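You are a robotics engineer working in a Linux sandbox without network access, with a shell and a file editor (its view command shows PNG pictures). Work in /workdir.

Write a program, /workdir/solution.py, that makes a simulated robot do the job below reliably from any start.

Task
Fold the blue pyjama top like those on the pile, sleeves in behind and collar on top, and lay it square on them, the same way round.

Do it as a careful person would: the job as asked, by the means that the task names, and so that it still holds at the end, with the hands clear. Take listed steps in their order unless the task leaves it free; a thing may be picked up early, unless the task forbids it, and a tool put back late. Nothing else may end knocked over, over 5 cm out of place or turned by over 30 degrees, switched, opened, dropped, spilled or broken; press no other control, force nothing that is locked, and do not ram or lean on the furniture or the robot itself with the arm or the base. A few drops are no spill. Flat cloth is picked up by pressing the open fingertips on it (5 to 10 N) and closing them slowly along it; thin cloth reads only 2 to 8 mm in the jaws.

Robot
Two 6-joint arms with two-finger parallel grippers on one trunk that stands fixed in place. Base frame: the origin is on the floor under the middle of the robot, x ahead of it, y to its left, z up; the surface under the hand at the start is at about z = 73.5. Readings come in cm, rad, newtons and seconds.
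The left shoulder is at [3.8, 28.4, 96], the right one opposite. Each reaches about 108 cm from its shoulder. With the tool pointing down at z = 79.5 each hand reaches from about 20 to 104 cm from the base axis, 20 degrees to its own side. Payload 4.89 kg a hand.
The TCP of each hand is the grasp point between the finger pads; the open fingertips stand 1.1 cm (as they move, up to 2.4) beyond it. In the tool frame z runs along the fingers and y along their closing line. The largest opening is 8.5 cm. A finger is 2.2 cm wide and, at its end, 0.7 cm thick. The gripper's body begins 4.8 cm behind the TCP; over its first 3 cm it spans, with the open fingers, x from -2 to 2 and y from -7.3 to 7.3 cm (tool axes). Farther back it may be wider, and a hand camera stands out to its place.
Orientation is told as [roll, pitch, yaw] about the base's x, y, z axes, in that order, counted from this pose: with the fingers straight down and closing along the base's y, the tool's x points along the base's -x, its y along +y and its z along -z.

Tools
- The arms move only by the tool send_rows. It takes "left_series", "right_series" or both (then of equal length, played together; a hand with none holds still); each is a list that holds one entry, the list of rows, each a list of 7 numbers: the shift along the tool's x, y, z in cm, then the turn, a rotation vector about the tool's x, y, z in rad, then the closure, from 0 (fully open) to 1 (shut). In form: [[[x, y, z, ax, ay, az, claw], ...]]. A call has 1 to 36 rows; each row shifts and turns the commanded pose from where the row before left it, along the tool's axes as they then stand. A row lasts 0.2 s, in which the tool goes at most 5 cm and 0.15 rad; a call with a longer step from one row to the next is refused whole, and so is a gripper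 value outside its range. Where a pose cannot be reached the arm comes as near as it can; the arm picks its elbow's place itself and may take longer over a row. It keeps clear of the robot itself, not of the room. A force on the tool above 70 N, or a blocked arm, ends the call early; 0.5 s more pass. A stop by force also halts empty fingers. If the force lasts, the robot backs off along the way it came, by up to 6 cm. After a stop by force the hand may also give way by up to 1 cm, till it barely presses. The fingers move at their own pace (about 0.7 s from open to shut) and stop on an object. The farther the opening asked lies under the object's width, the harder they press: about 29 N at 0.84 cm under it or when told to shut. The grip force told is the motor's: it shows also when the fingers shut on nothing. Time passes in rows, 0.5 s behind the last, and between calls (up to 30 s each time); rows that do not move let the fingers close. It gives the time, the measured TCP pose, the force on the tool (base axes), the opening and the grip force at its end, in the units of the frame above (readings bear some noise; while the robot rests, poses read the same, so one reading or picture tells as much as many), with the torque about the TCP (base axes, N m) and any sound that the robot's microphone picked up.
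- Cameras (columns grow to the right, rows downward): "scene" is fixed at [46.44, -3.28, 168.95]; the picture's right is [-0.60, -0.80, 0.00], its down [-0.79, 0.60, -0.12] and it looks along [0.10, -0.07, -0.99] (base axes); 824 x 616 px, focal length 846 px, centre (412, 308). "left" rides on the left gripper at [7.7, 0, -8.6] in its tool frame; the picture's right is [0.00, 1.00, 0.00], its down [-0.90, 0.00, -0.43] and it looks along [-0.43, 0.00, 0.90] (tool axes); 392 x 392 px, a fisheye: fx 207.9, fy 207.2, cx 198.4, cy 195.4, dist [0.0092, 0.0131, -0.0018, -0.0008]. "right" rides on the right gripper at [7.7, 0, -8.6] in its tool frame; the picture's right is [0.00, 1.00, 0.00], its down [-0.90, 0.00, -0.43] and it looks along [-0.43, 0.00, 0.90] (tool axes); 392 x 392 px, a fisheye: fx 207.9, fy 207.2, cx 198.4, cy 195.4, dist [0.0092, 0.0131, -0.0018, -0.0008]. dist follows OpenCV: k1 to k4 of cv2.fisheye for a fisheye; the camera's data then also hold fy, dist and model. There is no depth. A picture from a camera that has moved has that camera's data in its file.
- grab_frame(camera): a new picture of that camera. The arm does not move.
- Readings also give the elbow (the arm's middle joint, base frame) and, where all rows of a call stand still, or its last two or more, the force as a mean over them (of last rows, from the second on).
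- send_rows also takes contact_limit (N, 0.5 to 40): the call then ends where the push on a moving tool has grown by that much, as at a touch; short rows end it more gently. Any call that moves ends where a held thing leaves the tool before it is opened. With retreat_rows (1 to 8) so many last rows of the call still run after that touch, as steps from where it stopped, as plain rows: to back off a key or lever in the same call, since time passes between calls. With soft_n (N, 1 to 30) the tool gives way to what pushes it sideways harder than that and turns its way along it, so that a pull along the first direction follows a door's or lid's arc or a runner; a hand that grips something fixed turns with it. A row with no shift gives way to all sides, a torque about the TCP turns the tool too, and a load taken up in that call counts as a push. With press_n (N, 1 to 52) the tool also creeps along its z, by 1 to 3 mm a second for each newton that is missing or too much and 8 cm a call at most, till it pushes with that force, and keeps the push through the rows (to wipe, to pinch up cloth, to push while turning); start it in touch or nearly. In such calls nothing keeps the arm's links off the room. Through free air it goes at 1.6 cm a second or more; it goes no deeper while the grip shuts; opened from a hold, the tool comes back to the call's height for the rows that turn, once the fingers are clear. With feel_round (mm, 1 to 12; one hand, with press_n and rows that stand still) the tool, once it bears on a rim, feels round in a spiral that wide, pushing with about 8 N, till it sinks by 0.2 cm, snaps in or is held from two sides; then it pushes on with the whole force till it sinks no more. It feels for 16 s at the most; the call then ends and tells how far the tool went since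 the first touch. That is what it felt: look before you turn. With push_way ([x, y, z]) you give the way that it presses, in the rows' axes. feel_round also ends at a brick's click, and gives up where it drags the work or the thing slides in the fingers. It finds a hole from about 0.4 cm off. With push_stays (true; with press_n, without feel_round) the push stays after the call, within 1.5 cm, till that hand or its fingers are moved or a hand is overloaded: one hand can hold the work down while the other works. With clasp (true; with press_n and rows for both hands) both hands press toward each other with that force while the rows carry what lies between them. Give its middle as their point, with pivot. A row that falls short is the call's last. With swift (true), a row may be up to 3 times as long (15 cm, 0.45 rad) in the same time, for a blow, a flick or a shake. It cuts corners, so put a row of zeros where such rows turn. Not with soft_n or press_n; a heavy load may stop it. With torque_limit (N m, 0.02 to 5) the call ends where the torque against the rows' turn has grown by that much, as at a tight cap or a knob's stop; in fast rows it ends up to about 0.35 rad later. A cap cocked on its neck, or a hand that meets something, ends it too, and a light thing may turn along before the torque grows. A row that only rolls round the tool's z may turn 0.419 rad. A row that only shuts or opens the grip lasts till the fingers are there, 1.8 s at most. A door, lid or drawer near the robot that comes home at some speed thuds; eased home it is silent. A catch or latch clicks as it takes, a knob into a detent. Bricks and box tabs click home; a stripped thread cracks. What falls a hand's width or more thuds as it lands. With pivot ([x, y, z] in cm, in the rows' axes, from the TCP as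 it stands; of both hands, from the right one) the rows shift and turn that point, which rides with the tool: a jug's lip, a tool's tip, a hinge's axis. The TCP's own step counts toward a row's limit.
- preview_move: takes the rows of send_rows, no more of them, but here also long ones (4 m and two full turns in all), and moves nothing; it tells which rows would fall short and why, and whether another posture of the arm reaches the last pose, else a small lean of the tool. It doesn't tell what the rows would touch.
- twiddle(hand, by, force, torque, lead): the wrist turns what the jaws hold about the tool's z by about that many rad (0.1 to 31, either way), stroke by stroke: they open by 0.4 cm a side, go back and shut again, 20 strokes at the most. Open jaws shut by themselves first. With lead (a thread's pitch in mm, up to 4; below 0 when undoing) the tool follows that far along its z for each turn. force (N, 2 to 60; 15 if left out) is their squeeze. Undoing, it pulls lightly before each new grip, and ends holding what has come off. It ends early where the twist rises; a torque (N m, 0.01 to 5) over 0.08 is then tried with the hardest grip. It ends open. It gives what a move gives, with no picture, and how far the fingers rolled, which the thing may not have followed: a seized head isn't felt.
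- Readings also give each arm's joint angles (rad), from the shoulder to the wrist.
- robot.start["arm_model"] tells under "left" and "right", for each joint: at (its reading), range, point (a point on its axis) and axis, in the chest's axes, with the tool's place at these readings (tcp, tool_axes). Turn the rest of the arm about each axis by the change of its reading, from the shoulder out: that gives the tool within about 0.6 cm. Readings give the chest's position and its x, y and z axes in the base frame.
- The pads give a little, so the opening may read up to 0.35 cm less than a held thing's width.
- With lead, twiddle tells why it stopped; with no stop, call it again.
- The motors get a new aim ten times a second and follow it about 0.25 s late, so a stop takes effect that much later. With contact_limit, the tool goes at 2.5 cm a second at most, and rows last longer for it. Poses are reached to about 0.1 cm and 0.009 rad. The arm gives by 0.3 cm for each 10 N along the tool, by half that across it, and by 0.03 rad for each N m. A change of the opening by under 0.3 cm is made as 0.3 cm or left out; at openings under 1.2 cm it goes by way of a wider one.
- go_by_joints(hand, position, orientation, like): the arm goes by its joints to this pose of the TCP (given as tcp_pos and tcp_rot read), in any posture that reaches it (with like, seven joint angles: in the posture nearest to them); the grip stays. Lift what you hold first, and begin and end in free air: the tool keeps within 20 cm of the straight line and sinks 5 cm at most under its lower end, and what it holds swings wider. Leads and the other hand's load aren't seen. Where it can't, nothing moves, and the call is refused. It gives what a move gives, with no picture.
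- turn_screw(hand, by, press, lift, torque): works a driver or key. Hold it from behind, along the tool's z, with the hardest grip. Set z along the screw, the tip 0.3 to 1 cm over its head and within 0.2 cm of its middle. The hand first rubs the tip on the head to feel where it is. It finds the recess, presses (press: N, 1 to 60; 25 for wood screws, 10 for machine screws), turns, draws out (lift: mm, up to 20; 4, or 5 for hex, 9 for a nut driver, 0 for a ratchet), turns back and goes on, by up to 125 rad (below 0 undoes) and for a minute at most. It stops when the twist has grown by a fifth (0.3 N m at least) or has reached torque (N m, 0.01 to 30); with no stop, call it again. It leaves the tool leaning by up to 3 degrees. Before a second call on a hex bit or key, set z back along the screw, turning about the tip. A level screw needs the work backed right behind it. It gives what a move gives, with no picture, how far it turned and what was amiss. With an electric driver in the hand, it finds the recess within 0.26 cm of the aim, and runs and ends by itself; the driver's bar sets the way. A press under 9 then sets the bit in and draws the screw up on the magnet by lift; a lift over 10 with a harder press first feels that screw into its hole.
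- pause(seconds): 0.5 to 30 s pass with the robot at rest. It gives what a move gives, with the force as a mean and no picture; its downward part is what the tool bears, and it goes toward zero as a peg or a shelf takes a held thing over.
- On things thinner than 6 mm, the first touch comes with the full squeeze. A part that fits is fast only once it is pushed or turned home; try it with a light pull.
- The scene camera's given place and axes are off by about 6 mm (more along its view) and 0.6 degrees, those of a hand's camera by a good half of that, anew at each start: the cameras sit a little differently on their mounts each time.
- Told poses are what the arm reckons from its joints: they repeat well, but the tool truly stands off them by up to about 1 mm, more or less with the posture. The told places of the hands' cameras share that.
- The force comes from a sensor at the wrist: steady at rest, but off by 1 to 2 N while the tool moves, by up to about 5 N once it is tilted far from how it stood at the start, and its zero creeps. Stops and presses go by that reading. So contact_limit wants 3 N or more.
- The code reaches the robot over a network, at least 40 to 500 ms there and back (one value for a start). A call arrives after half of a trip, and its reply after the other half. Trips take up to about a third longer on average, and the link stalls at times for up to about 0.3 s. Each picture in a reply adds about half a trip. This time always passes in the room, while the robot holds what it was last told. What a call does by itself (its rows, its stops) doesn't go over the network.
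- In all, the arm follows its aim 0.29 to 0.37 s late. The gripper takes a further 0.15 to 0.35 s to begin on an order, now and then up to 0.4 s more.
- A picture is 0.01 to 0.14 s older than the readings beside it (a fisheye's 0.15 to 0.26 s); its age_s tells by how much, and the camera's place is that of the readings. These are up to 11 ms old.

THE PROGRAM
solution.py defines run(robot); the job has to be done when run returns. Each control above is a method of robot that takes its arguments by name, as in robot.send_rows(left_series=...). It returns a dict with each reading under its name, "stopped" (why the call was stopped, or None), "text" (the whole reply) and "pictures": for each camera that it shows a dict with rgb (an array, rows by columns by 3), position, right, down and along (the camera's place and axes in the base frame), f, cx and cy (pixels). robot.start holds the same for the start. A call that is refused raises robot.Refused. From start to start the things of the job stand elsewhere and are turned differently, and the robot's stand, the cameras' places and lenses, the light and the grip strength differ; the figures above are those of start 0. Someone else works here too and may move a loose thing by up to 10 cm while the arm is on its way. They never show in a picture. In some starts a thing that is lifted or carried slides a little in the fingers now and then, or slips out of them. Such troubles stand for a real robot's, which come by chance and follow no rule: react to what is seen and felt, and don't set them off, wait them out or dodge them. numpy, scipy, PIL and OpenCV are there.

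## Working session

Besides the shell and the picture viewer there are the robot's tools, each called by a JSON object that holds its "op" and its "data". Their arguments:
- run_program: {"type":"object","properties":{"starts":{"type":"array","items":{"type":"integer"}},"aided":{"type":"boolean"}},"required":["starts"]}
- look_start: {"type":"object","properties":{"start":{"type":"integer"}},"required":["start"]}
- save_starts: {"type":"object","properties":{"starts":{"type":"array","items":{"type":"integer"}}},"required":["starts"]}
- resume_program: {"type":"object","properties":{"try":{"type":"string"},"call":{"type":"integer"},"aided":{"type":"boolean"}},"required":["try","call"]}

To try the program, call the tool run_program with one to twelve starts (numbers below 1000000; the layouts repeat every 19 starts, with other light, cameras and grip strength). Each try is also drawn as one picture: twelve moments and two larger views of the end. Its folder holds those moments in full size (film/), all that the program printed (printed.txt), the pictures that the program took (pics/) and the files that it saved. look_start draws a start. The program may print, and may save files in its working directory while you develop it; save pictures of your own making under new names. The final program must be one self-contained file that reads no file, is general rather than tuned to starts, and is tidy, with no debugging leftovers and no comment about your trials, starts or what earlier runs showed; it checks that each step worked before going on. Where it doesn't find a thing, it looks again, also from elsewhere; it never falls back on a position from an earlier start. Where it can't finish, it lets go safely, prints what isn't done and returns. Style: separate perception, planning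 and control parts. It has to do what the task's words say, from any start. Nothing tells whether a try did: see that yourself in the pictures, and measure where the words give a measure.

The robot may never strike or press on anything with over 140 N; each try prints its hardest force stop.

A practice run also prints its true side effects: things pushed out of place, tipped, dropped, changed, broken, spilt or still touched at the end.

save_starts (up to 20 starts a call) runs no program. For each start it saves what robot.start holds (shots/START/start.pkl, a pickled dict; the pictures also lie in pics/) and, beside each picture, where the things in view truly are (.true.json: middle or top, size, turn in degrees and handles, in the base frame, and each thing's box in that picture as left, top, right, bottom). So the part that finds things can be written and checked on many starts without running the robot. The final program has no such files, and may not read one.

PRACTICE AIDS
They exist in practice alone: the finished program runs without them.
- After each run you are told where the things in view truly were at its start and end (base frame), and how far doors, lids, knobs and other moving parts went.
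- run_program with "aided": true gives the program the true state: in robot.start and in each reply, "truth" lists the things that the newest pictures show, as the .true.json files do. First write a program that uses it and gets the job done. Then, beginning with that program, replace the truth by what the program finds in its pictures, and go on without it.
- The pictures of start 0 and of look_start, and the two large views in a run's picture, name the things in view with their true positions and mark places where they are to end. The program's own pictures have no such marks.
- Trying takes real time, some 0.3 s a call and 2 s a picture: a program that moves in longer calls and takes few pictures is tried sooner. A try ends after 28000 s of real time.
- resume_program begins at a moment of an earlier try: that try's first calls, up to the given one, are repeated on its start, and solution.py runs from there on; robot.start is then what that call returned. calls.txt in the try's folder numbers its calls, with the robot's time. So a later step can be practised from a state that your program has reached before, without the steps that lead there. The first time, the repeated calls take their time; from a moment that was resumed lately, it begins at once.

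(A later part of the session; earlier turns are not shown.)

{"op": "run_program", "data": {"starts": [186,187,188,189,190,191,192,193,194,195,196,197], "aided": true}}

```text
start 186: the program ran to its end; ended at 408 s after 181 calls; force stops 0; side effects: none; picture: runs/028_start186/film.png
truly, at the start (base frame, cm): blue pyjama top middle [64.7, -24.5, 77.0], its own corners (two of the hem, then the upper outer ends) [[66.6, -28.7, 73.8], [66.0, -24.6, 73.6], [70.0, -17.9, 73.6], [55.5, -29.7, 73.6]], the middle of its top edge [61.6, -19.9, 74.1], 20% lying open; folded pyjama top middle [65.5, -72.1, 76.6], turned -105.0 degrees; folded pyjama top middle [65.3, -71.9, 74.5], turned -107.0 degrees
truly, at the end (base frame, cm): blue pyjama top middle [64.8, -72.8, 78.9], its own corners (two of the hem, then the upper outer ends) [[73.1, -71.7, 78.5], [70.1, -77.6, 78.5], [67.1, -74.0, 78.5], [69.2, -77.5, 79.2]], the middle of its top edge [75.9, -76.6, 77.8], 29% lying open
truly, parts that move: front half of the grey paperback book turns from 0 (shut) to 180 (open) degrees: -0 at the start, -0 to -0 on the way, -0 at the end; cover of the grey paperback book turns from 0 (shut) to 180 (open) degrees: -0 at the start, -0 to -0 on the way, -0 at the end

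start 187: the program ran to its end; ended at 429 s after 169 calls; force stops 0; side effects: none; picture: runs/028_start187/film.png
truly, at the start (base frame, cm): blue pyjama top middle [54.1, -12.5, 77.0], its own corners (two of the hem, then the upper outer ends) [[53.1, -17.0, 73.8], [55.1, -13.3, 73.6], [62.4, -10.5, 73.6], [43.8, -10.9, 73.6]], the middle of its top edge [54.5, -6.9, 74.1], 21% lying open; folded pyjama top middle [53.2, -64.1, 76.6], turned -104.0 degrees; folded pyjama top middle [53.0, -63.9, 74.5], turned -106.0 degrees; laundry tub middle [83.7, 4.0, 75.7], turned -86.0 degrees; grey paperback book middle [83.0, 37.0, 105.5], turned -84.0 degrees; front half of the grey paperback book middle [83.0, 37.0, 106.4], turned to -0.0 degrees (shut 0.0, open 180.0); cover of the grey paperback book middle [83.0, 37.0, 106.9], turned to -0.0 degrees (shut 0.0, open 180.0)
truly, at the end (base frame, cm): blue pyjama top middle [52.0, -64.1, 78.9], its own corners (two of the hem, then the upper outer ends) [[58.5, -64.3, 79.0], [57.5, -68.5, 78.6], [51.9, -67.7, 78.9], [57.7, -67.7, 79.5]], the middle of its top edge [63.7, -68.1, 77.8], 30% lying open
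truly, parts that move: front half of the grey paperback book turns from 0 (shut) to 180 (open) degrees: -0 at the start, -0 to -0 on the way, -0 at the end; cover of the grey paperback book turns from 0 (shut) to 180 (open) degrees: -0 at the start, -0 to -0 on the way, -0 at the end

start 188: the program ran to its end; ended at 528 s after 231 calls; force stops 0; side effects: none; picture: runs/028_start188/film.png
truly, at the start (base frame, cm): blue pyjama top middle [65.8, -14.6, 77.0], its own corners (two of the hem, then the upper outer ends) [[67.3, -19.0, 73.8], [67.1, -14.9, 73.6], [72.0, -8.7, 73.6], [56.1, -18.6, 73.6]], the middle of its top edge [63.4, -9.7, 74.1], 20% lying open; folded pyjama top middle [55.1, -51.1, 76.6], turned -92.0 degrees; folded pyjama top middle [54.9, -51.0, 74.5], turned -95.0 degrees; laundry tub middle [93.7, 14.0, 75.7], turned -86.0 degrees
truly, at the end (base frame, cm): blue pyjama top middle [54.4, -52.1, 79.0], its own corners (two of the hem, then the upper outer ends) [[62.2, -49.0, 78.6], [59.5, -54.2, 78.9], [59.0, -56.6, 78.8], [58.7, -55.1, 80.3]], the middle of its top edge [66.1, -53.5, 77.8], 29% lying open; folded pyjama top middle [55.1, -51.1, 76.6], turned -92.0 degrees; folded pyjama top middle [54.9, -51.0, 74.5], turned -95.0 degrees

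start 189: the program ran to its end; ended at 1042 s after 372 calls; force stops 0; side effects: none; picture: runs/028_start189/film.png
truly, at the start (base frame, cm): blue pyjama top middle [60.8, -42.9, 77.0], its own corners (two of the hem, then the upper outer ends) [[60.8, -47.6, 73.8], [62.0, -43.6, 73.6], [68.5, -39.2, 73.6], [50.4, -43.7, 73.6]], the middle of its top edge [60.0, -37.5, 74.1], 21% lying open
truly, at the end (base frame, cm): blue pyjama top middle [69.5, -93.7, 79.1], its own corners (two of the hem, then the upper outer ends) [[77.7, -89.7, 79.1], [75.8, -95.7, 78.2], [77.8, -97.3, 80.8], [68.3, -89.2, 78.6]], the middle of its top edge [80.4, -89.7, 77.8], 29% lying open
truly, parts that move: cover of the grey paperback book turns from 0 (shut) to 180 (open) degrees: -0 at the start, -0 to -0 on the way, -0 at the end; front half of the grey paperback book turns from 0 (shut) to 180 (open) degrees: -0 at the start, -0 to -0 on the way, -0 at the end
solution.py:1619: RuntimeWarning: Mean of empty slice.
  print("PACKET", packet.frame.origin, "%.2f L %.1f w %.1f" % (heading(packet.frame.up), packet.length, packet.width), "marks", packet.marks.mean(0), packet.faults(self.room.pile))  #DEV
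  ret = um.true_divide(

start 190: the program ran to its end; ended at 672 s after 296 calls; force stops 0; side effects: none; picture: runs/028_start190/film.png
truly, at the start (base frame, cm): blue pyjama top middle [66.6, -9.2, 77.0], its own corners (two of the hem, then the upper outer ends) [[67.8, -13.6, 73.8], [67.9, -9.5, 73.6], [73.1, -3.5, 73.6], [56.7, -12.6, 73.6]], the middle of its top edge [64.4, -4.1, 74.1], 21% lying open; folded pyjama top middle [72.1, -53.5, 76.6], turned -80.0 degrees; folded pyjama top middle [72.0, -52.6, 74.5], turned -82.0 degrees
truly, at the end (base frame, cm): blue pyjama top middle [70.7, -53.5, 78.9], its own corners (two of the hem, then the upper outer ends) [[77.1, -49.2, 78.4], [77.7, -54.8, 78.6], [72.9, -52.6, 78.1], [76.6, -56.0, 79.4]], the middle of its top edge [82.6, -51.0, 77.8], 29% lying open
truly, parts that move: front half of the grey paperback book turns from 0 (shut) to 180 (open) degrees: -0 at the start, -0 to -0 on the way, -0 at the end; cover of the grey paperback book turns from 0 (shut) to 180 (open) degrees: -0 at the start, -0 to -0 on the way, -0 at the end

start 191: the program ran to its end; ended at 300 s after 119 calls; force stops 0; side effects: none; picture: runs/028_start191/film.png
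truly, at the start (base frame, cm): blue pyjama top middle [52.8, -21.9, 77.0], its own corners (two of the hem, then the upper outer ends) [[54.0, -26.3, 73.8], [54.1, -22.2, 73.6], [59.3, -16.3, 73.6], [42.9, -25.3, 73.6]], the middle of its top edge [50.6, -16.8, 74.2], 21% lying open; folded pyjama top middle [45.9, -68.9, 76.6], turned -99.0 degrees; folded pyjama top middle [45.7, -69.1, 74.5], turned -101.0 degrees; laundry tub middle [83.7, 4.0, 75.7], turned -86.0 degrees; cover of the grey paperback book middle [83.0, 37.0, 106.9], turned to -0.0 degrees (shut 0.0, open 180.0); front half of the grey paperback book middle [83.0, 37.0, 106.4], turned to -0.0 degrees (shut 0.0, open 180.0); grey paperback book middle [83.0, 37.0, 105.5], turned -84.0 degrees
truly, at the end (base frame, cm): blue pyjama top middle [45.1, -68.6, 79.0], its own corners (two of the hem, then the upper outer ends) [[55.2, -68.0, 79.0], [52.5, -74.0, 78.6], [44.9, -72.1, 79.0], [47.9, -71.7, 80.0]], the middle of its top edge [55.6, -68.4, 79.2], 28% lying open
truly, parts that move: cover of the grey paperback book turns from 0 (shut) to 180 (open) degrees: -0 at the start, -0 to -0 on the way, -0 at the end; front half of the grey paperback book turns from 0 (shut) to 180 (open) degrees: -0 at the start, -0 to -0 on the way, -0 at the end

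start 192: the program ran to its end; ended at 326 s after 150 calls; force stops 0; side effects: none; picture: runs/028_start192/film.png
truly, at the start (base frame, cm): blue pyjama top middle [49.9, -2.9, 77.0], its own corners (two of the hem, then the upper outer ends) [[51.0, -7.4, 73.8], [51.2, -3.2, 73.6], [56.5, 2.6, 73.6], [40.0, -6.2, 73.6]], the middle of its top edge [47.8, 2.2, 74.1], 21% lying open; folded pyjama top middle [49.4, -60.1, 76.6], turned -67.0 degrees; folded pyjama top middle [49.1, -59.9, 74.5], turned -69.0 degrees; grey paperback book middle [83.0, 47.0, 105.5], turned -84.0 degrees; front half of the grey paperback book middle [83.0, 47.0, 106.4], turned to -0.0 degrees (shut 0.0, open 180.0); cover of the grey paperback book middle [83.0, 47.0, 106.9], turned to -0.0 degrees (shut 0.0, open 180.0); laundry tub middle [83.7, 14.0, 75.7], turned -86.0 degrees
truly, at the end (base frame, cm): blue pyjama top middle [48.6, -60.1, 78.9], its own corners (two of the hem, then the upper outer ends) [[54.3, -53.8, 78.4], [55.9, -58.8, 78.5], [49.6, -61.3, 78.9], [54.1, -61.6, 79.8]], the middle of its top edge [59.4, -56.0, 77.8], 30% lying open; folded pyjama top middle [49.4, -60.1, 76.6], turned -67.0 degrees
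truly, parts that move: front half of the grey paperback book turns from 0 (shut) to 180 (open) degrees: -0 at the start, -0 to -0 on the way, -0 at the end; cover of the grey paperback book turns from 0 (shut) to 180 (open) degrees: -0 at the start, -0 to -0 on the way, -0 at the end

start 193: the program ran to its end; ended at 774 s after 317 calls; force stops 0; side effects: none; picture: runs/028_start193/film.png
truly, at the start (base frame, cm): blue pyjama top middle [51.9, -14.5, 77.0], its own corners (two of the hem, then the upper outer ends) [[54.2, -18.4, 73.8], [53.2, -14.4, 73.6], [56.6, -7.3, 73.6], [43.3, -20.4, 73.6]], the middle of its top edge [48.4, -10.2, 74.1], 21% lying open; folded pyjama top middle [50.8, -60.9, 76.6], turned -88.0 degrees; folded pyjama top middle [50.7, -60.6, 74.5], turned -91.0 degrees; cover of the grey paperback book middle [83.0, 37.0, 106.9], turned to -0.0 degrees (shut 0.0, open 180.0); front half of the grey paperback book middle [83.0, 37.0, 106.4], turned to -0.0 degrees (shut 0.0, open 180.0); grey paperback book middle [83.0, 37.0, 105.5], turned -84.0 degrees; laundry tub middle [83.7, 4.0, 75.7], turned -86.0 degrees
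truly, at the end (base frame, cm): blue pyjama top middle [50.7, -61.3, 78.9], its own corners (two of the hem, then the upper outer ends) [[58.2, -57.9, 79.1], [58.2, -63.3, 78.5], [53.2, -62.6, 79.0], [55.6, -64.3, 79.1]], the middle of its top edge [61.9, -61.0, 77.8], 28% lying open; folded pyjama top middle [50.8, -61.0, 76.6], turned -88.0 degrees
truly, parts that move: cover of the grey paperback book turns from 0 (shut) to 180 (open) degrees: -0 at the start, -0 to -0 on the way, -0 at the end; front half of the grey paperback book turns from 0 (shut) to 180 (open) degrees: -0 at the start, -0 to -0 on the way, -0 at the end

start 194: the program ran to its end; ended at 1036 s after 362 calls; force stops 1, the hardest at 101 N; side effects: none; picture: runs/028_start194/film.png
truly, at the start (base frame, cm): blue pyjama top middle [45.9, -20.7, 77.0], its own corners (two of the hem, then the upper outer ends) [[47.3, -25.1, 73.8], [47.2, -20.9, 73.6], [52.1, -14.7, 73.6], [36.2, -24.6, 73.6]], the middle of its top edge [43.5, -15.7, 74.2], 21% lying open; folded pyjama top middle [46.7, -79.8, 76.6], turned -60.0 degrees; folded pyjama top middle [46.3, -79.9, 74.5], turned -62.0 degrees; cover of the grey paperback book middle [78.0, 32.0, 106.9], turned to -0.0 degrees (shut 0.0, open 180.0); front half of the grey paperback book middle [78.0, 32.0, 106.4], turned to -0.0 degrees (shut 0.0, open 180.0); grey paperback book middle [78.0, 32.0, 105.5], turned -84.0 degrees
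truly, at the end (base frame, cm): blue pyjama top middle [44.7, -27.4, 75.6], its own corners (two of the hem, then the upper outer ends) [[36.4, -29.3, 73.9], [57.1, -29.1, 74.4], [44.1, -34.7, 78.5], [37.1, -29.6, 76.3]], the middle of its top edge [44.3, -11.4, 76.3], 30% lying open; cover of the grey paperback book middle [78.0, 32.0, 106.9], turned to -0.0 degrees (shut 0.0, open 180.0); front half of the grey paperback book middle [78.0, 32.0, 106.4], turned to -0.0 degrees (shut 0.0, open 180.0); grey paperback book middle [78.0, 32.0, 105.5], turned -84.0 degrees
truly, parts that move: cover of the grey paperback book turns from 0 (shut) to 180 (open) degrees: -0 at the start, -0 to -0 on the way, -0 at the end; front half of the grey paperback book turns from 0 (shut) to 180 (open) degrees: -0 at the start, -0 to -0 on the way, -0 at the end

start 195: the program ran to its end; ended at 840 s after 373 calls; force stops 0; side effects: none; picture: runs/028_start195/film.png
truly, at the start (base frame, cm): blue pyjama top middle [54.9, -13.7, 77.0], its own corners (two of the hem, then the upper outer ends) [[53.8, -18.2, 73.8], [55.9, -14.6, 73.6], [63.3, -11.9, 73.6], [44.6, -12.0, 73.6]], the middle of its top edge [55.4, -8.2, 74.2], 21% lying open; folded pyjama top middle [53.1, -62.0, 76.6], turned -87.0 degrees; folded pyjama top middle [53.0, -61.6, 74.5], turned -90.0 degrees
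truly, at the end (base frame, cm): blue pyjama top middle [51.7, -61.4, 79.0], its own corners (two of the hem, then the upper outer ends) [[59.0, -59.1, 79.0], [58.6, -63.7, 78.6], [54.3, -64.8, 78.6], [56.2, -54.4, 80.4]], the middle of its top edge [63.7, -60.9, 77.8], 29% lying open
truly, parts that move: cover of the grey paperback book turns from 0 (shut) to 180 (open) degrees: -0 at the start, -0 to -0 on the way, -0 at the end; front half of the grey paperback book turns from 0 (shut) to 180 (open) degrees: -0 at the start, -0 to -0 on the way, -0 at the end

start 196: the program ran to its end; ended at 960 s after 389 calls; force stops 0; side effects: none; picture: runs/028_start196/film.png
truly, at the start (base frame, cm): blue pyjama top middle [39.0, -4.6, 77.0], its own corners (two of the hem, then the upper outer ends) [[39.7, -9.1, 73.8], [40.2, -5.0, 73.6], [46.0, 0.3, 73.6], [28.8, -6.9, 73.6]], the middle of its top edge [37.3, 0.7, 74.2], 21% lying open; laundry tub middle [73.7, 14.0, 75.7], turned -86.0 degrees; cover of the grey paperback book middle [73.0, 47.0, 106.9], turned to -0.0 degrees (shut 0.0, open 180.0); front half of the grey paperback book middle [73.0, 47.0, 106.4], turned to -0.0 degrees (shut 0.0, open 180.0); grey paperback book middle [73.0, 47.0, 105.5], turned -84.0 degrees
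truly, at the end (base frame, cm): blue pyjama top middle [39.4, -68.0, 78.9], its own corners (two of the hem, then the upper outer ends) [[47.7, -64.8, 78.8], [45.0, -69.6, 78.8], [45.2, -65.5, 78.3], [43.4, -70.4, 79.2]], the middle of its top edge [51.0, -69.0, 76.6], 30% lying open; cover of the grey paperback book middle [73.0, 47.0, 106.9], turned to -0.0 degrees (shut 0.0, open 180.0); front half of the grey paperback book middle [73.0, 47.0, 106.4], turned to -0.0 degrees (shut 0.0, open 180.0); grey paperback book middle [73.0, 47.0, 105.5], turned -84.0 degrees
truly, parts that move: cover of the grey paperback book turns from 0 (shut) to 180 (open) degrees: -0 at the start, -0 to -0 on the way, -0 at the end; front half of the grey paperback book turns from 0 (shut) to 180 (open) degrees: -0 at the start, -0 to -0 on the way, -0 at the end

start 197: the program ran to its end; ended at 357 s after 137 calls; force stops 0; side effects: none; picture: runs/028_start197/film.png
truly, at the start (base frame, cm): blue pyjama top middle [56.4, -27.3, 77.0], its own corners (two of the hem, then the upper outer ends) [[56.7, -31.9, 73.8], [57.6, -27.8, 73.6], [63.7, -22.9, 73.6], [46.0, -28.9, 73.6]], the middle of its top edge [55.1, -21.9, 74.1], 21% lying open; folded pyjama top middle [53.9, -78.8, 76.6], turned -84.0 degrees; folded pyjama top middle [53.9, -78.1, 74.5], turned -87.0 degrees; grey paperback book middle [83.0, 27.0, 105.5], turned -84.0 degrees; front half of the grey paperback book middle [83.0, 27.0, 106.4], turned to -0.0 degrees (shut 0.0, open 180.0); cover of the grey paperback book middle [83.0, 27.0, 106.9], turned to -0.0 degrees (shut 0.0, open 180.0); laundry tub middle [83.7, -6.0, 75.7], turned -86.0 degrees
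truly, at the end (base frame, cm): blue pyjama top middle [53.1, -79.3, 79.0], its own corners (two of the hem, then the upper outer ends) [[60.7, -75.2, 78.6], [60.0, -80.5, 78.5], [55.2, -82.3, 78.5], [57.0, -82.5, 79.8]], the middle of its top edge [65.0, -78.1, 77.8], 29% lying open
truly, parts that move: front half of the grey paperback book turns from 0 (shut) to 180 (open) degrees: -0 at the start, -0 to -0 on the way, -0 at the end; cover of the grey paperback book turns from 0 (shut) to 180 (open) degrees: -0 at the start, -0 to -0 on the way, -0 at the end
```

```bash
cd /workdir/dev; cp ../sol_027.py ../solution.py; for s in $(seq 186 197); do echo "== $s views $(grep -c VIEW ../runs/028_start$s/log.txt)"; awk '/^VIEW/{v=$2} /INJECT|Trying|Start|Not |Could|NUDGE|PACKET|STACK|SHORT/{print "v" v, $0}' ../runs/028_start$s/log.txt | sed -E 's/mv t=([0-9.]+).*SHORT/t=\1 SHORT/' | cut -c1-150; done; python3 w2.py 028 "186 187 188 189 190 191 192 193 195 196 197" last
```

```text
== 186 views 13
v2 INJECT ('lay_by_hem', 1, 'left', 0.3) [ 69.41 -13.19 105.89   1.56  -0.25   0.21   0.  ]
v12 PACKET [ 64.45 -16.12] 3.11 L 23.4 w 18.2 marks [10.93  0.3 ] []
v13 STACK union [-11.74 -10.97] [11.77  8.84] ('miss 2.8', array([ 0.48, -1.67]), 'turn -5.3') over 1.6
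== 187 views 12
v2 INJECT ('lay_by_hem', 1, 'right', 0.65) [ 63.78 -45.81 103.93   1.67  -0.07  -0.     0.  ]
v11 PACKET [ 53.86 -24.87] 3.11 L 24.0 w 19.4 marks [11.22  0.38] []
v12 STACK union [-12.26  -9.87] [11.87 10.06] ('miss 2.0', array([ 0.02, -1.35]), 'turn -3.2') over 0.9
== 188 views 18
v4 INJECT ('fold_side', 1, 'right', 0.45) [ 72.22 -23.11  84.78  -0.04   0.02   0.25   0.  ]
v8 PACKET [ 64.23 -12.62] 2.97 L 22.1 w 19.5 marks [ 9.85 -0.95] ['its front is not all on top']
v8 Starting over: its front is not all on top.
v17 PACKET [ 64.58 -12.42] 3.01 L 23.3 w 18.6 marks [10.57 -0.12] []
v18 STACK union [-11.7  -11.02] [11.64  9.24] ('miss 1.9', array([ 0.36, -1.38]), 'turn -2.5') over 1.7
== 189 views 27
v5 INJECT ('fold_side', 2, 'right', 0.6) [ 70.82 -17.98  84.45  -0.03  -0.01  -0.35   0.  ]
v6   t=272.9 SHORT ['stopped in row 4 (right hand): the held thing left the tool; the commanded pose is now the measured one']
v7 PACKET [ 81.05 -22.92] 2.84 L 35.9 w 17.6 marks [nan nan] ['its front is not all on top']
v7 Starting over: the front of the folded top is not on top.
v26 PACKET [ 65.41 -23.27] 3.09 L 21.7 w 19.3 marks [10.17 -0.09] []
v27 STACK union [-10.85 -10.68] [11.94 10.55] ('miss 0.7', array([ 0.51, -0.54]), 'turn 0.6') over 1.3
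== 190 views 25
v8 INJECT ('fold_over', 1, 'right', 0.3) [ 79.12 -15.25  85.48   1.56  -0.07  -0.     0.  ]
v8   t=249.5 SHORT []
v8   t=252.6 SHORT []
v11 PACKET [63.85 -9.12] 2.97 L 18.9 w 18.5 marks [ 9.65 -5.76] ['its front is not all on top']
v11 Starting over: the front of the folded top is not on top.
v24 PACKET [64.19 -9.01] 3.13 L 23.4 w 18.6 marks [10.61  0.37] []
v25 STACK union [-11.84  -9.69] [11.95 10.57] ('miss 0.6', array([-0.  , -0.47]), 'turn 0.8') over 1.2
== 191 views 8
v6 INJECT ('fold_over', 1, 'left', 0.7) [ 50.   -19.43  86.59  -1.62  -0.42   0.02   0.  ]
v7 PACKET [ 55.13 -31.03] 2.77 L 22.1 w 20.1 marks [9.01 1.1 ] []
v8 STACK union [-11.04  -9.56] [11.31 11.14] ('miss 0.8', array([ 0.3 , -0.75]), 'turn -0.5') over 1.8
== 192 views 11
v9 PACKET [ 53.36 -19.65] -3.05 L 23.2 w 18.5 marks [10.64  0.66] []
v9 INJECT ('stack', 1, 'right', 0.25) [ 66.09 -23.2   77.98   1.57   0.59  -0.03   0.  ]
v11 STACK union [-11.44  -9.73] [11.68  9.92] ('miss 0.8', array([-0.09, -0.52]), 'turn -1.3') over 0.5
== 193 views 25
v8 PACKET [ 55.21 -17.88] 3.02 L 23.9 w 19.0 marks [10.7   0.44] []
v8 INJECT ('stack', 1, 'right', 0.6) [ 72.44 -47.85  90.39  -0.04  -0.06  -0.57   0.  ]
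v9 Starting over: the folded top did not get onto the pile.
v24 PACKET [ 54.62 -15.64] -3.13 L 22.4 w 18.6 marks [10.02  0.18] []
v25 STACK union [-10.86 -10.09] [12.03  9.33] ('miss 1.8', array([ 0.75, -0.96]), 'turn -4.0') over 0.7
== 194 views 28
v8 PACKET [ 51.79 -17.81] 3.14 L 24.6 w 18.6 marks [11.57  0.35] []
v8 INJECT ('stack', 1, 'right', 0.85) [ 48.63 -77.4   89.64  -3.57  -0.28  -0.53   0.  ]
v8 Starting over: the loose top is not to be seen.
v19 PACKET [ 50.15 -19.19] 3.04 L 21.4 w 19.3 marks [8.48 0.08] ['it is not as long as the others']
v19 Starting over: it is not as long as the others.
v27   t=972.3 SHORT []
v27   t=973.5 SHORT ['stopped in row 1 (right hand): the force on the tool passed its limit at 101 N (the readings are from after the stop); the comma
v27   t=974.8 SHORT []
v28 Not done: development time limit.
== 195 views 27
v11 PACKET [ 59.96 -21.83] 3.13 L 24.2 w 17.8 marks [11.18  0.43] []
v12 STACK union [-12.06 -10.2 ] [11.79  8.77] ('miss 2.9', array([ 0.06, -1.7 ]), 'turn -5.4') over 0.9
v12 Starting over: INJECT pile.
v26 PACKET [ 59.51 -22.34] 3.12 L 23.4 w 16.8 marks [10.72  1.19] []
v27 STACK union [-11.99  -8.88] [11.85 10.55] ('miss 0.9', array([-0.17, -0.78]), 'turn -0.7') over 1.3
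== 196 views 33
v7 PACKET [ 52.77 -22.64] 3.06 L 24.2 w 18.5 marks [11.1  -0.26] []
v7 Starting over: INJECT table.
v19 PACKET [ 52.38 -20.87] 3.11 L 21.4 w 19.4 marks [9.35 0.66] ['it is not as long as the others']
v19 Starting over: it is not as long as the others.
v32 PACKET [ 52.93 -25.67] 2.95 L 23.7 w 19.1 marks [10.54 -0.43] []
v33 STACK union [-11.73 -11.53] [11.32  9.31] ('miss 4.3', array([ 0.65, -2.08]), 'turn -9.9') over 2.2
== 197 views 10
v3 INJECT ('draw_aside', 2, 'left', 0.4) [ 32.37 -16.97  76.99   0.     0.     0.14   0.  ]
v9 PACKET [ 54.76 -28.92] 2.96 L 23.6 w 18.5 marks [10.44  0.45] []
v10 STACK union [-11.6  -10.35] [11.88  9.47] ('miss 1.8', array([ 0.74, -1.04]), 'turn -3.8') over 0.9
```

View /workdir/v/a.jpg

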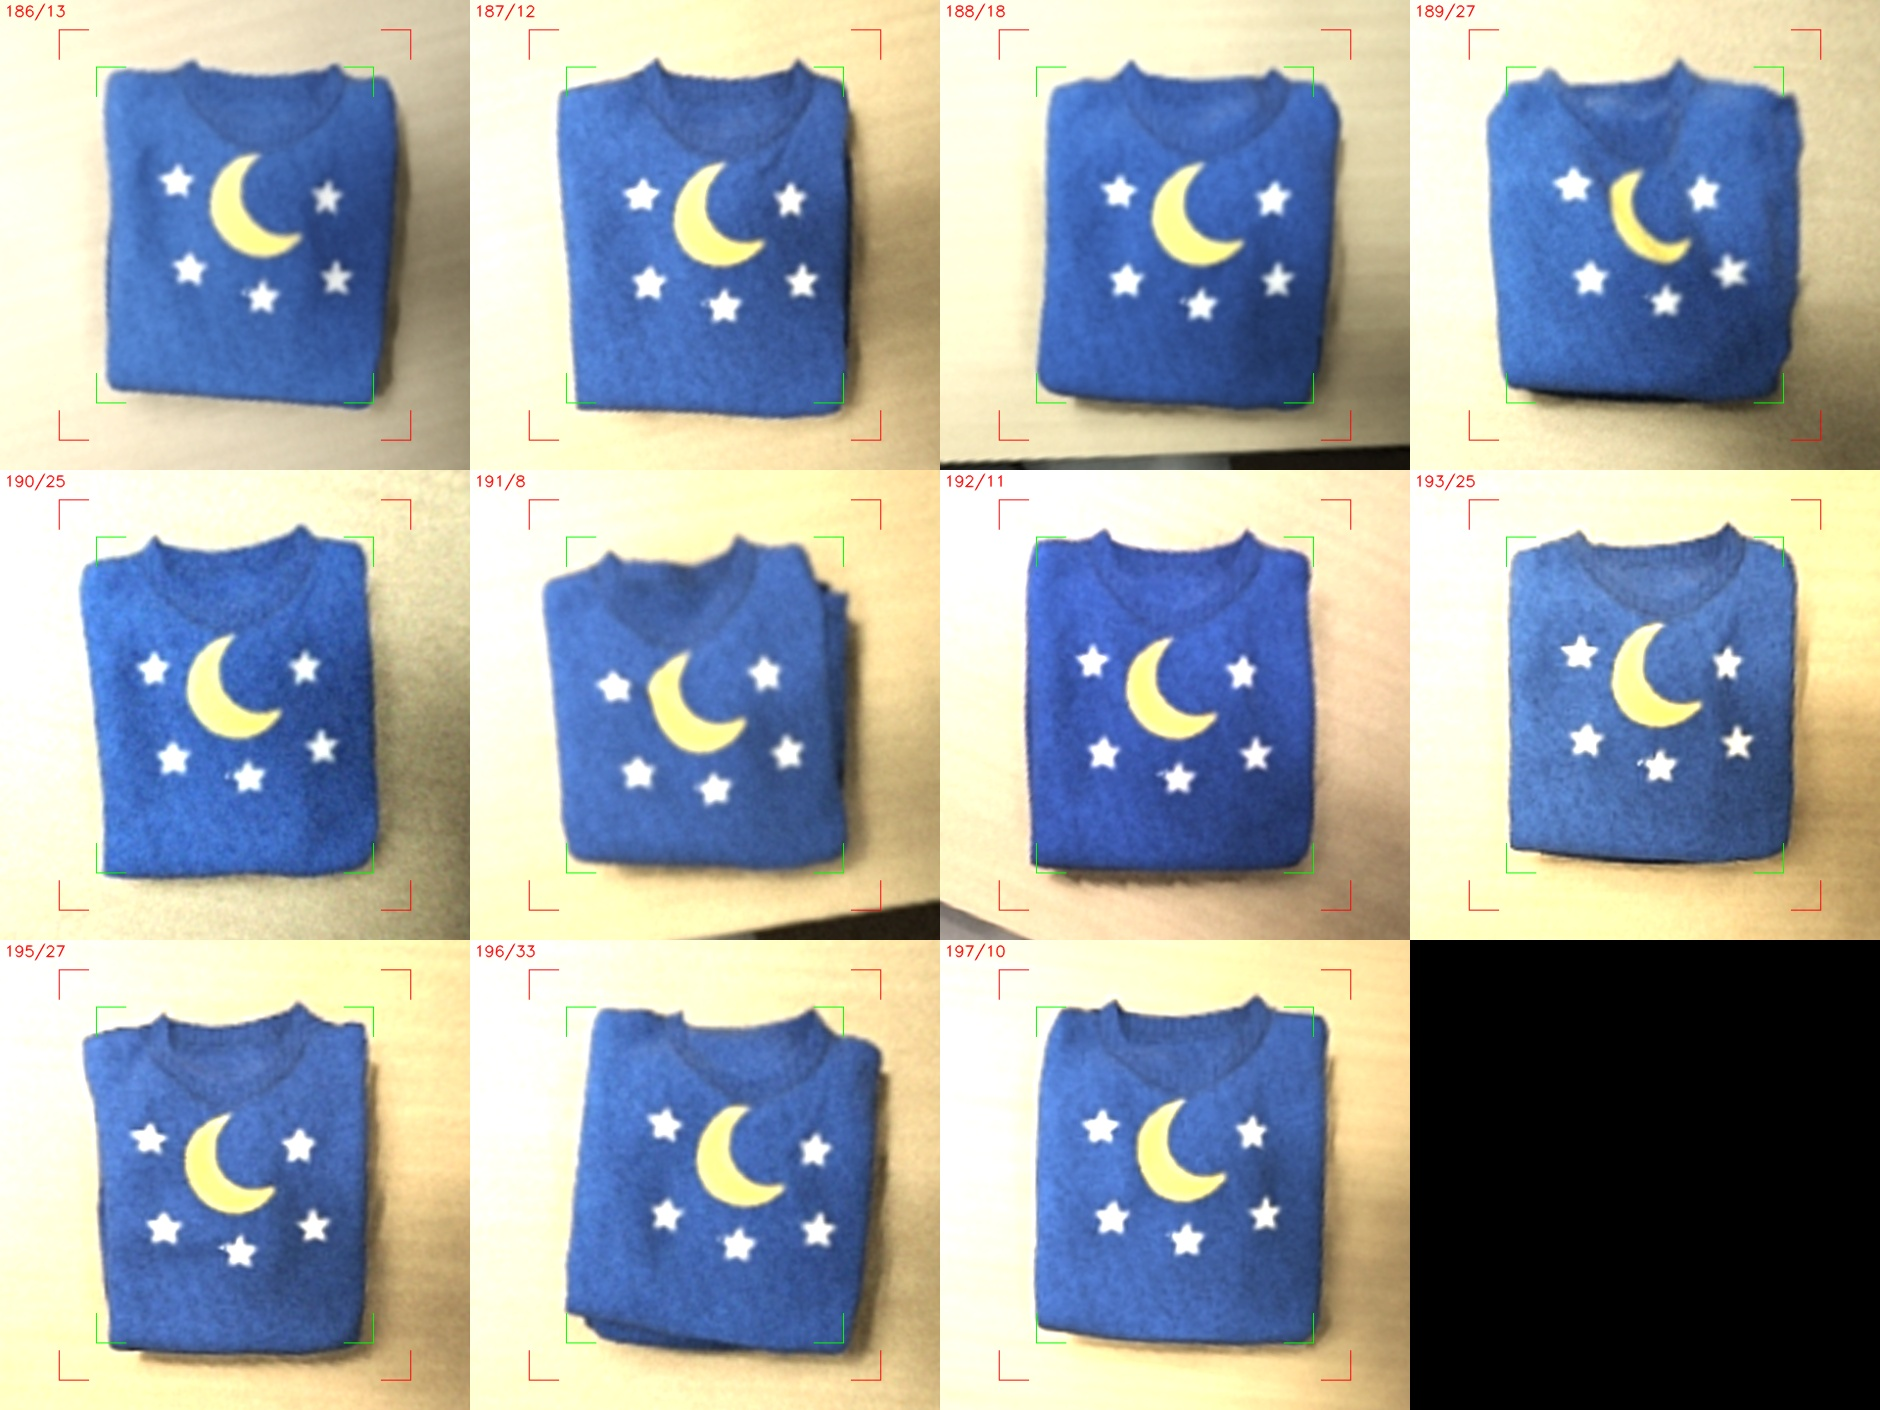

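```bash
cd /workdir/dev; grep -n "" ../runs/028_start194/log.txt | awk -F: '{print}' | sed -n '/VIEW 26/,$p' | cut -c1-260; echo; grep -B8 -A8 "t=249.5" ../runs/028_start190/log.txt | cut -c1-230
```

```text
368:VIEW 26 area 608 [ 53.05 -31.54] [([[60.8, -2.0, 74.3], [54.6, -26.8, 76.3], [43.2, -48.6, 73.6], [40.2, -24.0, 74.4]], [54.7, -45.5, 74.1], 76.7)]
369:FLAT [ 52.81 -50.58] 1.61 L 47.8 w 16.5 flat 0.345 marks 0 [27.68 11.26] [ 42.48 -12.59]
370:PLAN twists 1 cost 1.52
371:PLAN twists 1 cost 1.52
372:  mv t=919.6 w=6003 n=19  | l [ 41.79 -24.8   83.12  -1.26   0.     0.  ] g3.24 F[0.4, -0.8, 0.1] | r [ 49.14 -48.7   83.01  -1.27  -0.    -0.  ] g3.16 F[-0.1, 0.0, -1.4] 
373:  mv t=924.4 w=6019 n=3 {'contact_limit': 10.0} | l [ 41.77 -24.71  76.12  -1.27   0.     0.  ] g3.24 F[-0.3, -0.6, 2.0] | r [ 49.16 -48.72  76.16  -1.27   0.     0.  ] g3.16 F[-0.5, -0.1, -0.7] 
374:  mv t=926.0 w=6036 n=3 {'press_n': 7.0} | l [ 41.77 -24.71  76.07  -1.27  -0.    -0.  ] g3.24 F[-0.6, 0.1, 6.3] | r [ 49.18 -48.7   76.04  -1.27  -0.     0.  ] g3.2 F[-1.6, 1.1, 9.3] 
375:  mv t=932.3 w=6096 n=2 {'press_n': 7.0} | l [ 41.8  -24.73  76.16  -1.27  -0.01   0.  ] g0.24 F[1.3, 0.0, 6.4] | r [ 49.23 -48.74  76.15  -1.27  -0.     0.  ] g0.44 F[0.1, 0.1, 8.6] 
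376:  mv t=940.0 w=6199 n=33  | l [ 25.55 -14.67  76.61  -1.57  -0.24   0.  ] g0.24 F[0.7, -0.5, 0.6] | r [ 27.08 -40.6   76.65  -1.57   0.44   0.25] g0.36 F[0.2, -0.6, 0.0] 
377:  mv t=942.0 w=6216 n=2  | l [ 24.95 -14.63  76.64  -1.57  -0.24  -0.01] g1.84 F[1.1, -0.6, 0.4] | r [ 26.46 -40.51  76.65  -1.57   0.44   0.25] g1.8 F[-0.1, -1.4, 0.8] 
378:  mv t=943.5 w=6233 n=2  | l [ 23.1  -14.69  80.    -1.57  -0.24   0.  ] g1.84 F[0.9, -0.7, -0.3] | r [ 26.89 -39.55  79.64  -1.57   0.44   0.25] g1.76 F[-0.1, -0.5, -2.6] 
379:  mv t=948.1 w=6253 n=18  | l [ 38.02  40.13 113.29  -0.     0.     0.  ] g8.52 F[0.0, -0.7, 0.1] | r [ 49.96 -28.02 113.58  -0.    -0.     0.  ] g8.52 F[-0.4, -0.2, -1.9] 
380:VIEW 27 area 902 [ 44.3  -25.61] [([[60.5, -8.9, 73.9], [57.5, -40.2, 74.4], [28.0, -42.3, 73.6], [24.4, -13.5, 74.1]], [36.9, -30.8, 77.4], 79.0)]
381:FLAT [ 59.83 -22.72] -2.90 L 39.0 w 29.0 flat 0.624 marks 0 [36.75 11.77] [ 31.56 -18.26]
382:PLAN twists 1 cost 2.15
383:PLAN twists 1 cost 2.15
384:  mv t=954.9 w=6265 n=17  | l [ 59.08 -10.94  82.98  -1.63   0.    -0.  ] g3.16 F[0.2, -1.1, 0.5] | r [ 57.31 -38.48  83.11  -1.63   0.     0.  ] g3.2 F[-0.3, 0.2, -1.3] 
385:  mv t=959.6 w=6279 n=3 {'contact_limit': 10.0} | r [ 57.41 -38.43  76.13  -1.63  -0.    -0.  ] g3.2 F[-0.7, -0.3, -0.7] | l [ 59.01 -11.06  76.14  -1.63   0.    -0.  ] g3.16 F[-0.1, -0.7, 1.2] 
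386:  mv t=961.2 w=6296 n=3 {'press_n': 7.0} | r [ 57.49 -38.44  76.01  -1.63   0.    -0.  ] g3.28 F[-2.1, -0.2, 8.1] | l [ 59.03 -11.06  76.05  -1.63   0.    -0.  ] g3.2 F[0.2, -0.2, 6.4] 
387:  mv t=964.0 w=6325 n=2 {'press_n': 7.0} | r [ 57.48 -38.43  76.13  -1.63   0.    -0.  ] g0.28 F[-1.0, 0.4, 5.8] | l [ 59.03 -11.1   76.15  -1.63  -0.    -0.  ] g0.36 F[-0.7, -0.5, 6.2] 
388:  mv t=972.3 w=6390 n=36  | r [62.35  1.6  79.4  -0.11 -0.69  0.05] g0.24 F[-17.3, -24.9, 52.2] | l [37.38  5.07 77.01 -0.07  0.    0.46] g0.32 F[0.3, -1.7, 1.8] SHORT []
389:  mv t=973.5 w=6400 n=1  | r [62.4   2.92 76.23 -0.08 -0.71  0.01] g0.24 F[-1.3, 1.0, 5.3] | l [37.41  5.14 76.95 -0.08  0.    0.46] g0.32 F[0.2, -0.8, 1.8] SHORT ['stopped in row 1 (right hand): the force on the tool passed its limit at 101 N (the reading
390:  mv t=974.8 w=6415 n=1  | r [62.28  1.91 79.5  -0.11 -0.75  0.04] g0.24 F[0.0, 0.0, -0.5] | l [37.68  6.29 76.82 -0.08  0.    0.5 ] g0.32 F[0.6, -2.0, 1.9] SHORT []
391:  mv t=976.0 w=6431 n=1  | r [62.42  2.94 76.76 -0.09 -0.75  0.  ] g0.24 F[-0.7, 0.3, 0.1] | l [37.59  6.3  76.81 -0.08  0.    0.5 ] g0.32 F[0.6, -1.9, 1.9] 
392:  mv t=978.1 w=6448 n=2  | r [62.28  3.6  76.77 -0.08 -0.75 -0.  ] g1.76 F[-0.1, -0.3, -0.6] | l [37.57  6.86 76.8  -0.08  0.    0.5 ] g1.84 F[0.6, -1.7, 1.8] 
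393:  mv t=979.8 w=6458 n=3  | r [59.76  4.53 79.25 -0.09 -0.75  0.  ] g1.76 F[-0.1, -0.1, -0.5] | l [37.74  9.63 79.86 -0.08  0.    0.5 ] g1.84 F[0.5, -1.5, 1.6] 
394:  mv t=983.6 w=6466 n=14  | l [ 37.98  39.99 113.54   0.    -0.    -0.  ] g8.52 F[0.5, -0.9, -0.2] | r [ 54.14 -14.94 113.62   0.    -0.     0.  ] g8.52 F[0.1, 0.7, -1.8] 
395:VIEW 28 area 1375 [ 50.49 -14.82] [([[35.9, 7.8, 74.2], [64.7, 4.9, 75.4], [69.4, -24.6, 73.6], [30.9, -21.5, 73.7]], [49.9, -35.4, 73.7], 76.4)]
396:FLAT [51.33  6.21] -1.61 L 43.1 w 31.6 flat 0.925 marks 0 [35.33 18.61] [ 33.76 -19.27]
397:PLAN twists 1 cost inf
398:PLAN twists 5 cost inf
399:PLAN twists 1 cost inf
400:PLAN twists 5 cost inf
401:PLAN twists 1 cost inf
402:PLAN twists 5 cost inf
403:PLAN twists 1 cost inf
404:PLAN twists 5 cost inf
405:PLAN twists 1 cost inf
406:PLAN twists 5 cost inf
407:PLAN twists 1 cost 0.03
408:  mv t=1007.0 w=6508 n=14  | l [ 37.97  40.   113.54   0.    -0.    -0.  ] g8.52 F[0.3, -0.6, 0.0] | r [ 47.63 -34.7   83.23  -1.33   0.04  -0.15] g3.6 F[-0.2, -0.1, -1.3] 
409:  mv t=1011.6 w=6519 n=3 {'contact_limit': 10.0} | r [ 47.89 -34.65  76.22  -1.33   0.03  -0.15] g3.6 F[-0.1, -0.2, -1.4] 
410:  mv t=1013.3 w=6531 n=3 {'press_n': 7.0} | r [ 47.87 -34.65  76.05  -1.33   0.03  -0.14] g3.68 F[-0.2, 0.0, 9.5] 
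411:  mv t=1019.5 w=6586 n=2 {'press_n': 7.0} | r [ 47.86 -34.68  76.22  -1.33   0.04  -0.14] g0.28 F[-0.8, -0.2, 0.5] 
412:  mv t=1025.7 w=6625 n=26  | r [ 44.1  -10.02  77.89  -1.33  -0.     0.  ] g0.28 F[-0.2, -0.3, -1.3] 
413:  mv t=1027.8 w=6640 n=2  | r [44.09 -9.39 77.78 -1.33 -0.   -0.  ] g1.8 F[-0.5, -0.3, -1.3] 
414:  mv t=1029.2 w=6648 n=2  | r [44.13 -8.47 81.43 -1.33 -0.   -0.  ] g1.8 F[-0.2, -0.1, -2.0] 
415:Not done: development time limit.
416:  mv t=1031.5 w=6651 n=3  | l [ 37.98  40.   113.54   0.    -0.    -0.  ] g8.52 F[0.4, -0.7, 0.4] | r [44.14 -8.46 81.45 -1.33 -0.   -0.  ] g3.0 F[0.1, 0.1, -1.9] 
417:  mv t=1032.7 w=6652 n=1  | l [ 37.98  40.   113.54   0.    -0.    -0.  ] g8.52 F[0.5, -0.6, 0.6] | r [44.14 -8.43 83.87 -1.33 -0.   -0.  ] g3.0 F[-0.3, 0.1, -2.0] 
418:  mv t=1036.2 w=6656 n=12  | l [ 37.98  39.99 113.54   0.    -0.    -0.  ] g8.52 F[0.6, -0.6, 0.5] | r [ 37.99 -39.81 113.63  -0.     0.    -0.  ] g8.52 F[-0.4, -0.1, -1.6] 

  mv t=237.6 w=1624 n=3 {'contact_limit': 10.0} | l [77.68 -0.83 76.64 -1.58  0.09 -0.  ] g4.09 F[-3.0, 1.6, 6.2] | r [ 77.69 -15.04  76.37   1.55   0.09  -0.  ] g4.09 F[-0.8, 0.4, -0.5] 
  mv t=238.9 w=1642 n=3 {'press_n': 7.0} | l [77.7  -0.84 76.62 -1.58  0.08 -0.  ] g4.09 F[-3.3, 1.4, 8.0] | r [ 77.75 -14.97  76.11   1.55   0.08  -0.  ] g4.13 F[0.0, -1.7, 7.8] 
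  mv t=241.4 w=1690 n=2 {'press_n': 7.0} | l [75.53 -0.87 76.44 -1.58  0.09  0.  ] g0.49 F[-1.0, -0.5, 3.1] | r [ 75.66 -14.92  76.29   1.55   0.09  -0.  ] g0.45 F[-0.3, 1.4, 9.6] 
  mv t=243.3 w=1724 n=6  | l [79.27 -0.97 85.81 -1.58 -0.07 -0.01] g0.45 F[-0.2, -0.8, 0.1] | r [ 79.12 -15.25  85.48   1.56  -0.07  -0.  ] g0.45 F[-0.1, 0.9, -0.4] 
INJECT ('fold_over', 1, 'right', 0.3) [ 79.12 -15.25  85.48   1.56  -0.07  -0.     0.  ]
  mv t=245.0 w=1741 n=3  | r [ 79.09 -15.2   85.53   1.56  -0.07  -0.  ] g2.52 F[-0.8, 0.2, -0.1] 
  mv t=245.9 w=1750 n=1  | r [ 79.07 -15.21  88.     1.56  -0.07  -0.  ] g2.52 F[-0.4, 0.1, 0.1] 
  mv t=247.8 w=1772 n=4  | r [ 79.07 -15.21  88.02   1.56  -0.07  -0.  ] g0.0 F[-0.2, 0.4, -0.1] 
  mv t=249.5 w=1796 n=5  | l [75.75 -0.84 77.19 -1.58  0.09  0.  ] g0.45 F[-2.4, 1.5, 17.8] | r [ 75.68 -15.01  76.45   1.56   0.09  -0.  ] g0.0 F[-0.6, 0.7, 1.6] SHORT []
  mv t=250.4 w=1816 n=1  | l [75.73 -0.86 77.05 -1.58  0.09  0.01] g0.45 F[-2.8, 2.8, 30.2] | r [ 75.67 -14.91  76.41   1.55   0.09  -0.  ] g0.0 F[-0.9, 0.0, 1.9] 
  mv t=251.5 w=1845 n=2  | l [75.27 -0.85 76.85 -1.58  0.08  0.  ] g1.99 F[2.9, 2.5, 24.9] | r [ 75.08 -14.89  76.49   1.55   0.09   0.  ] g1.78 F[-0.5, 0.7, 3.8] 
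  mv t=252.6 w=1864 n=2  | l [74.23 -0.79 79.01 -1.58  0.09  0.  ] g1.75 F[-0.3, 0.8, 0.1] | r [ 74.45 -14.89  79.77   1.55   0.09   0.01] g1.78 F[-0.6, 0.5, -0.3] SHORT []
  mv t=256.9 w=1884 n=18  | l [ 37.95  39.84 113.59  -0.     0.    -0.  ] g8.5 F[-0.6, 0.4, -0.2] | r [ 53.85  -7.83 103.54   0.     0.    -0.01] g8.5 F[-0.6, 0.3, -0.1] 
  mv t=259.5 w=1889 n=8  | l [ 38.    40.01 113.5   -0.     0.    -0.  ] g8.5 F[-0.6, 0.2, 0.1] | r [ 68.32  -7.22 105.54   0.    -0.    -0.  ] g8.5 F[-0.7, 0.1, 0.0] 
VIEW 9 area 596 [64.81 -7.26] [([[48.4, -11.2, 75.4], [47.6, -4.0, 75.1], [75.4, -10.8, 75.5], [73.5, -3.3, 76.0]], [78.0, -2.7, 74.9], 80.3)]
  mv t=261.9 w=1894 n=6  | l [ 38.    40.01 113.5    0.01  -0.01   0.  ] g8.5 F[-0.3, 0.0, -0.3] | r [ 69.67  -7.22 113.51  -0.     0.    -0.  ] g8.5 F[-0.4, 0.5, -0.8] 
VIEW 10 area 624 [64.87 -7.33] [([[48.4, -11.2, 75.4], [47.6, -4.0, 75.1], [75.4, -10.8, 75.5], [73.5, -3.3, 76.0]], [78.0, -2.7, 74.9], 80.3)]
```

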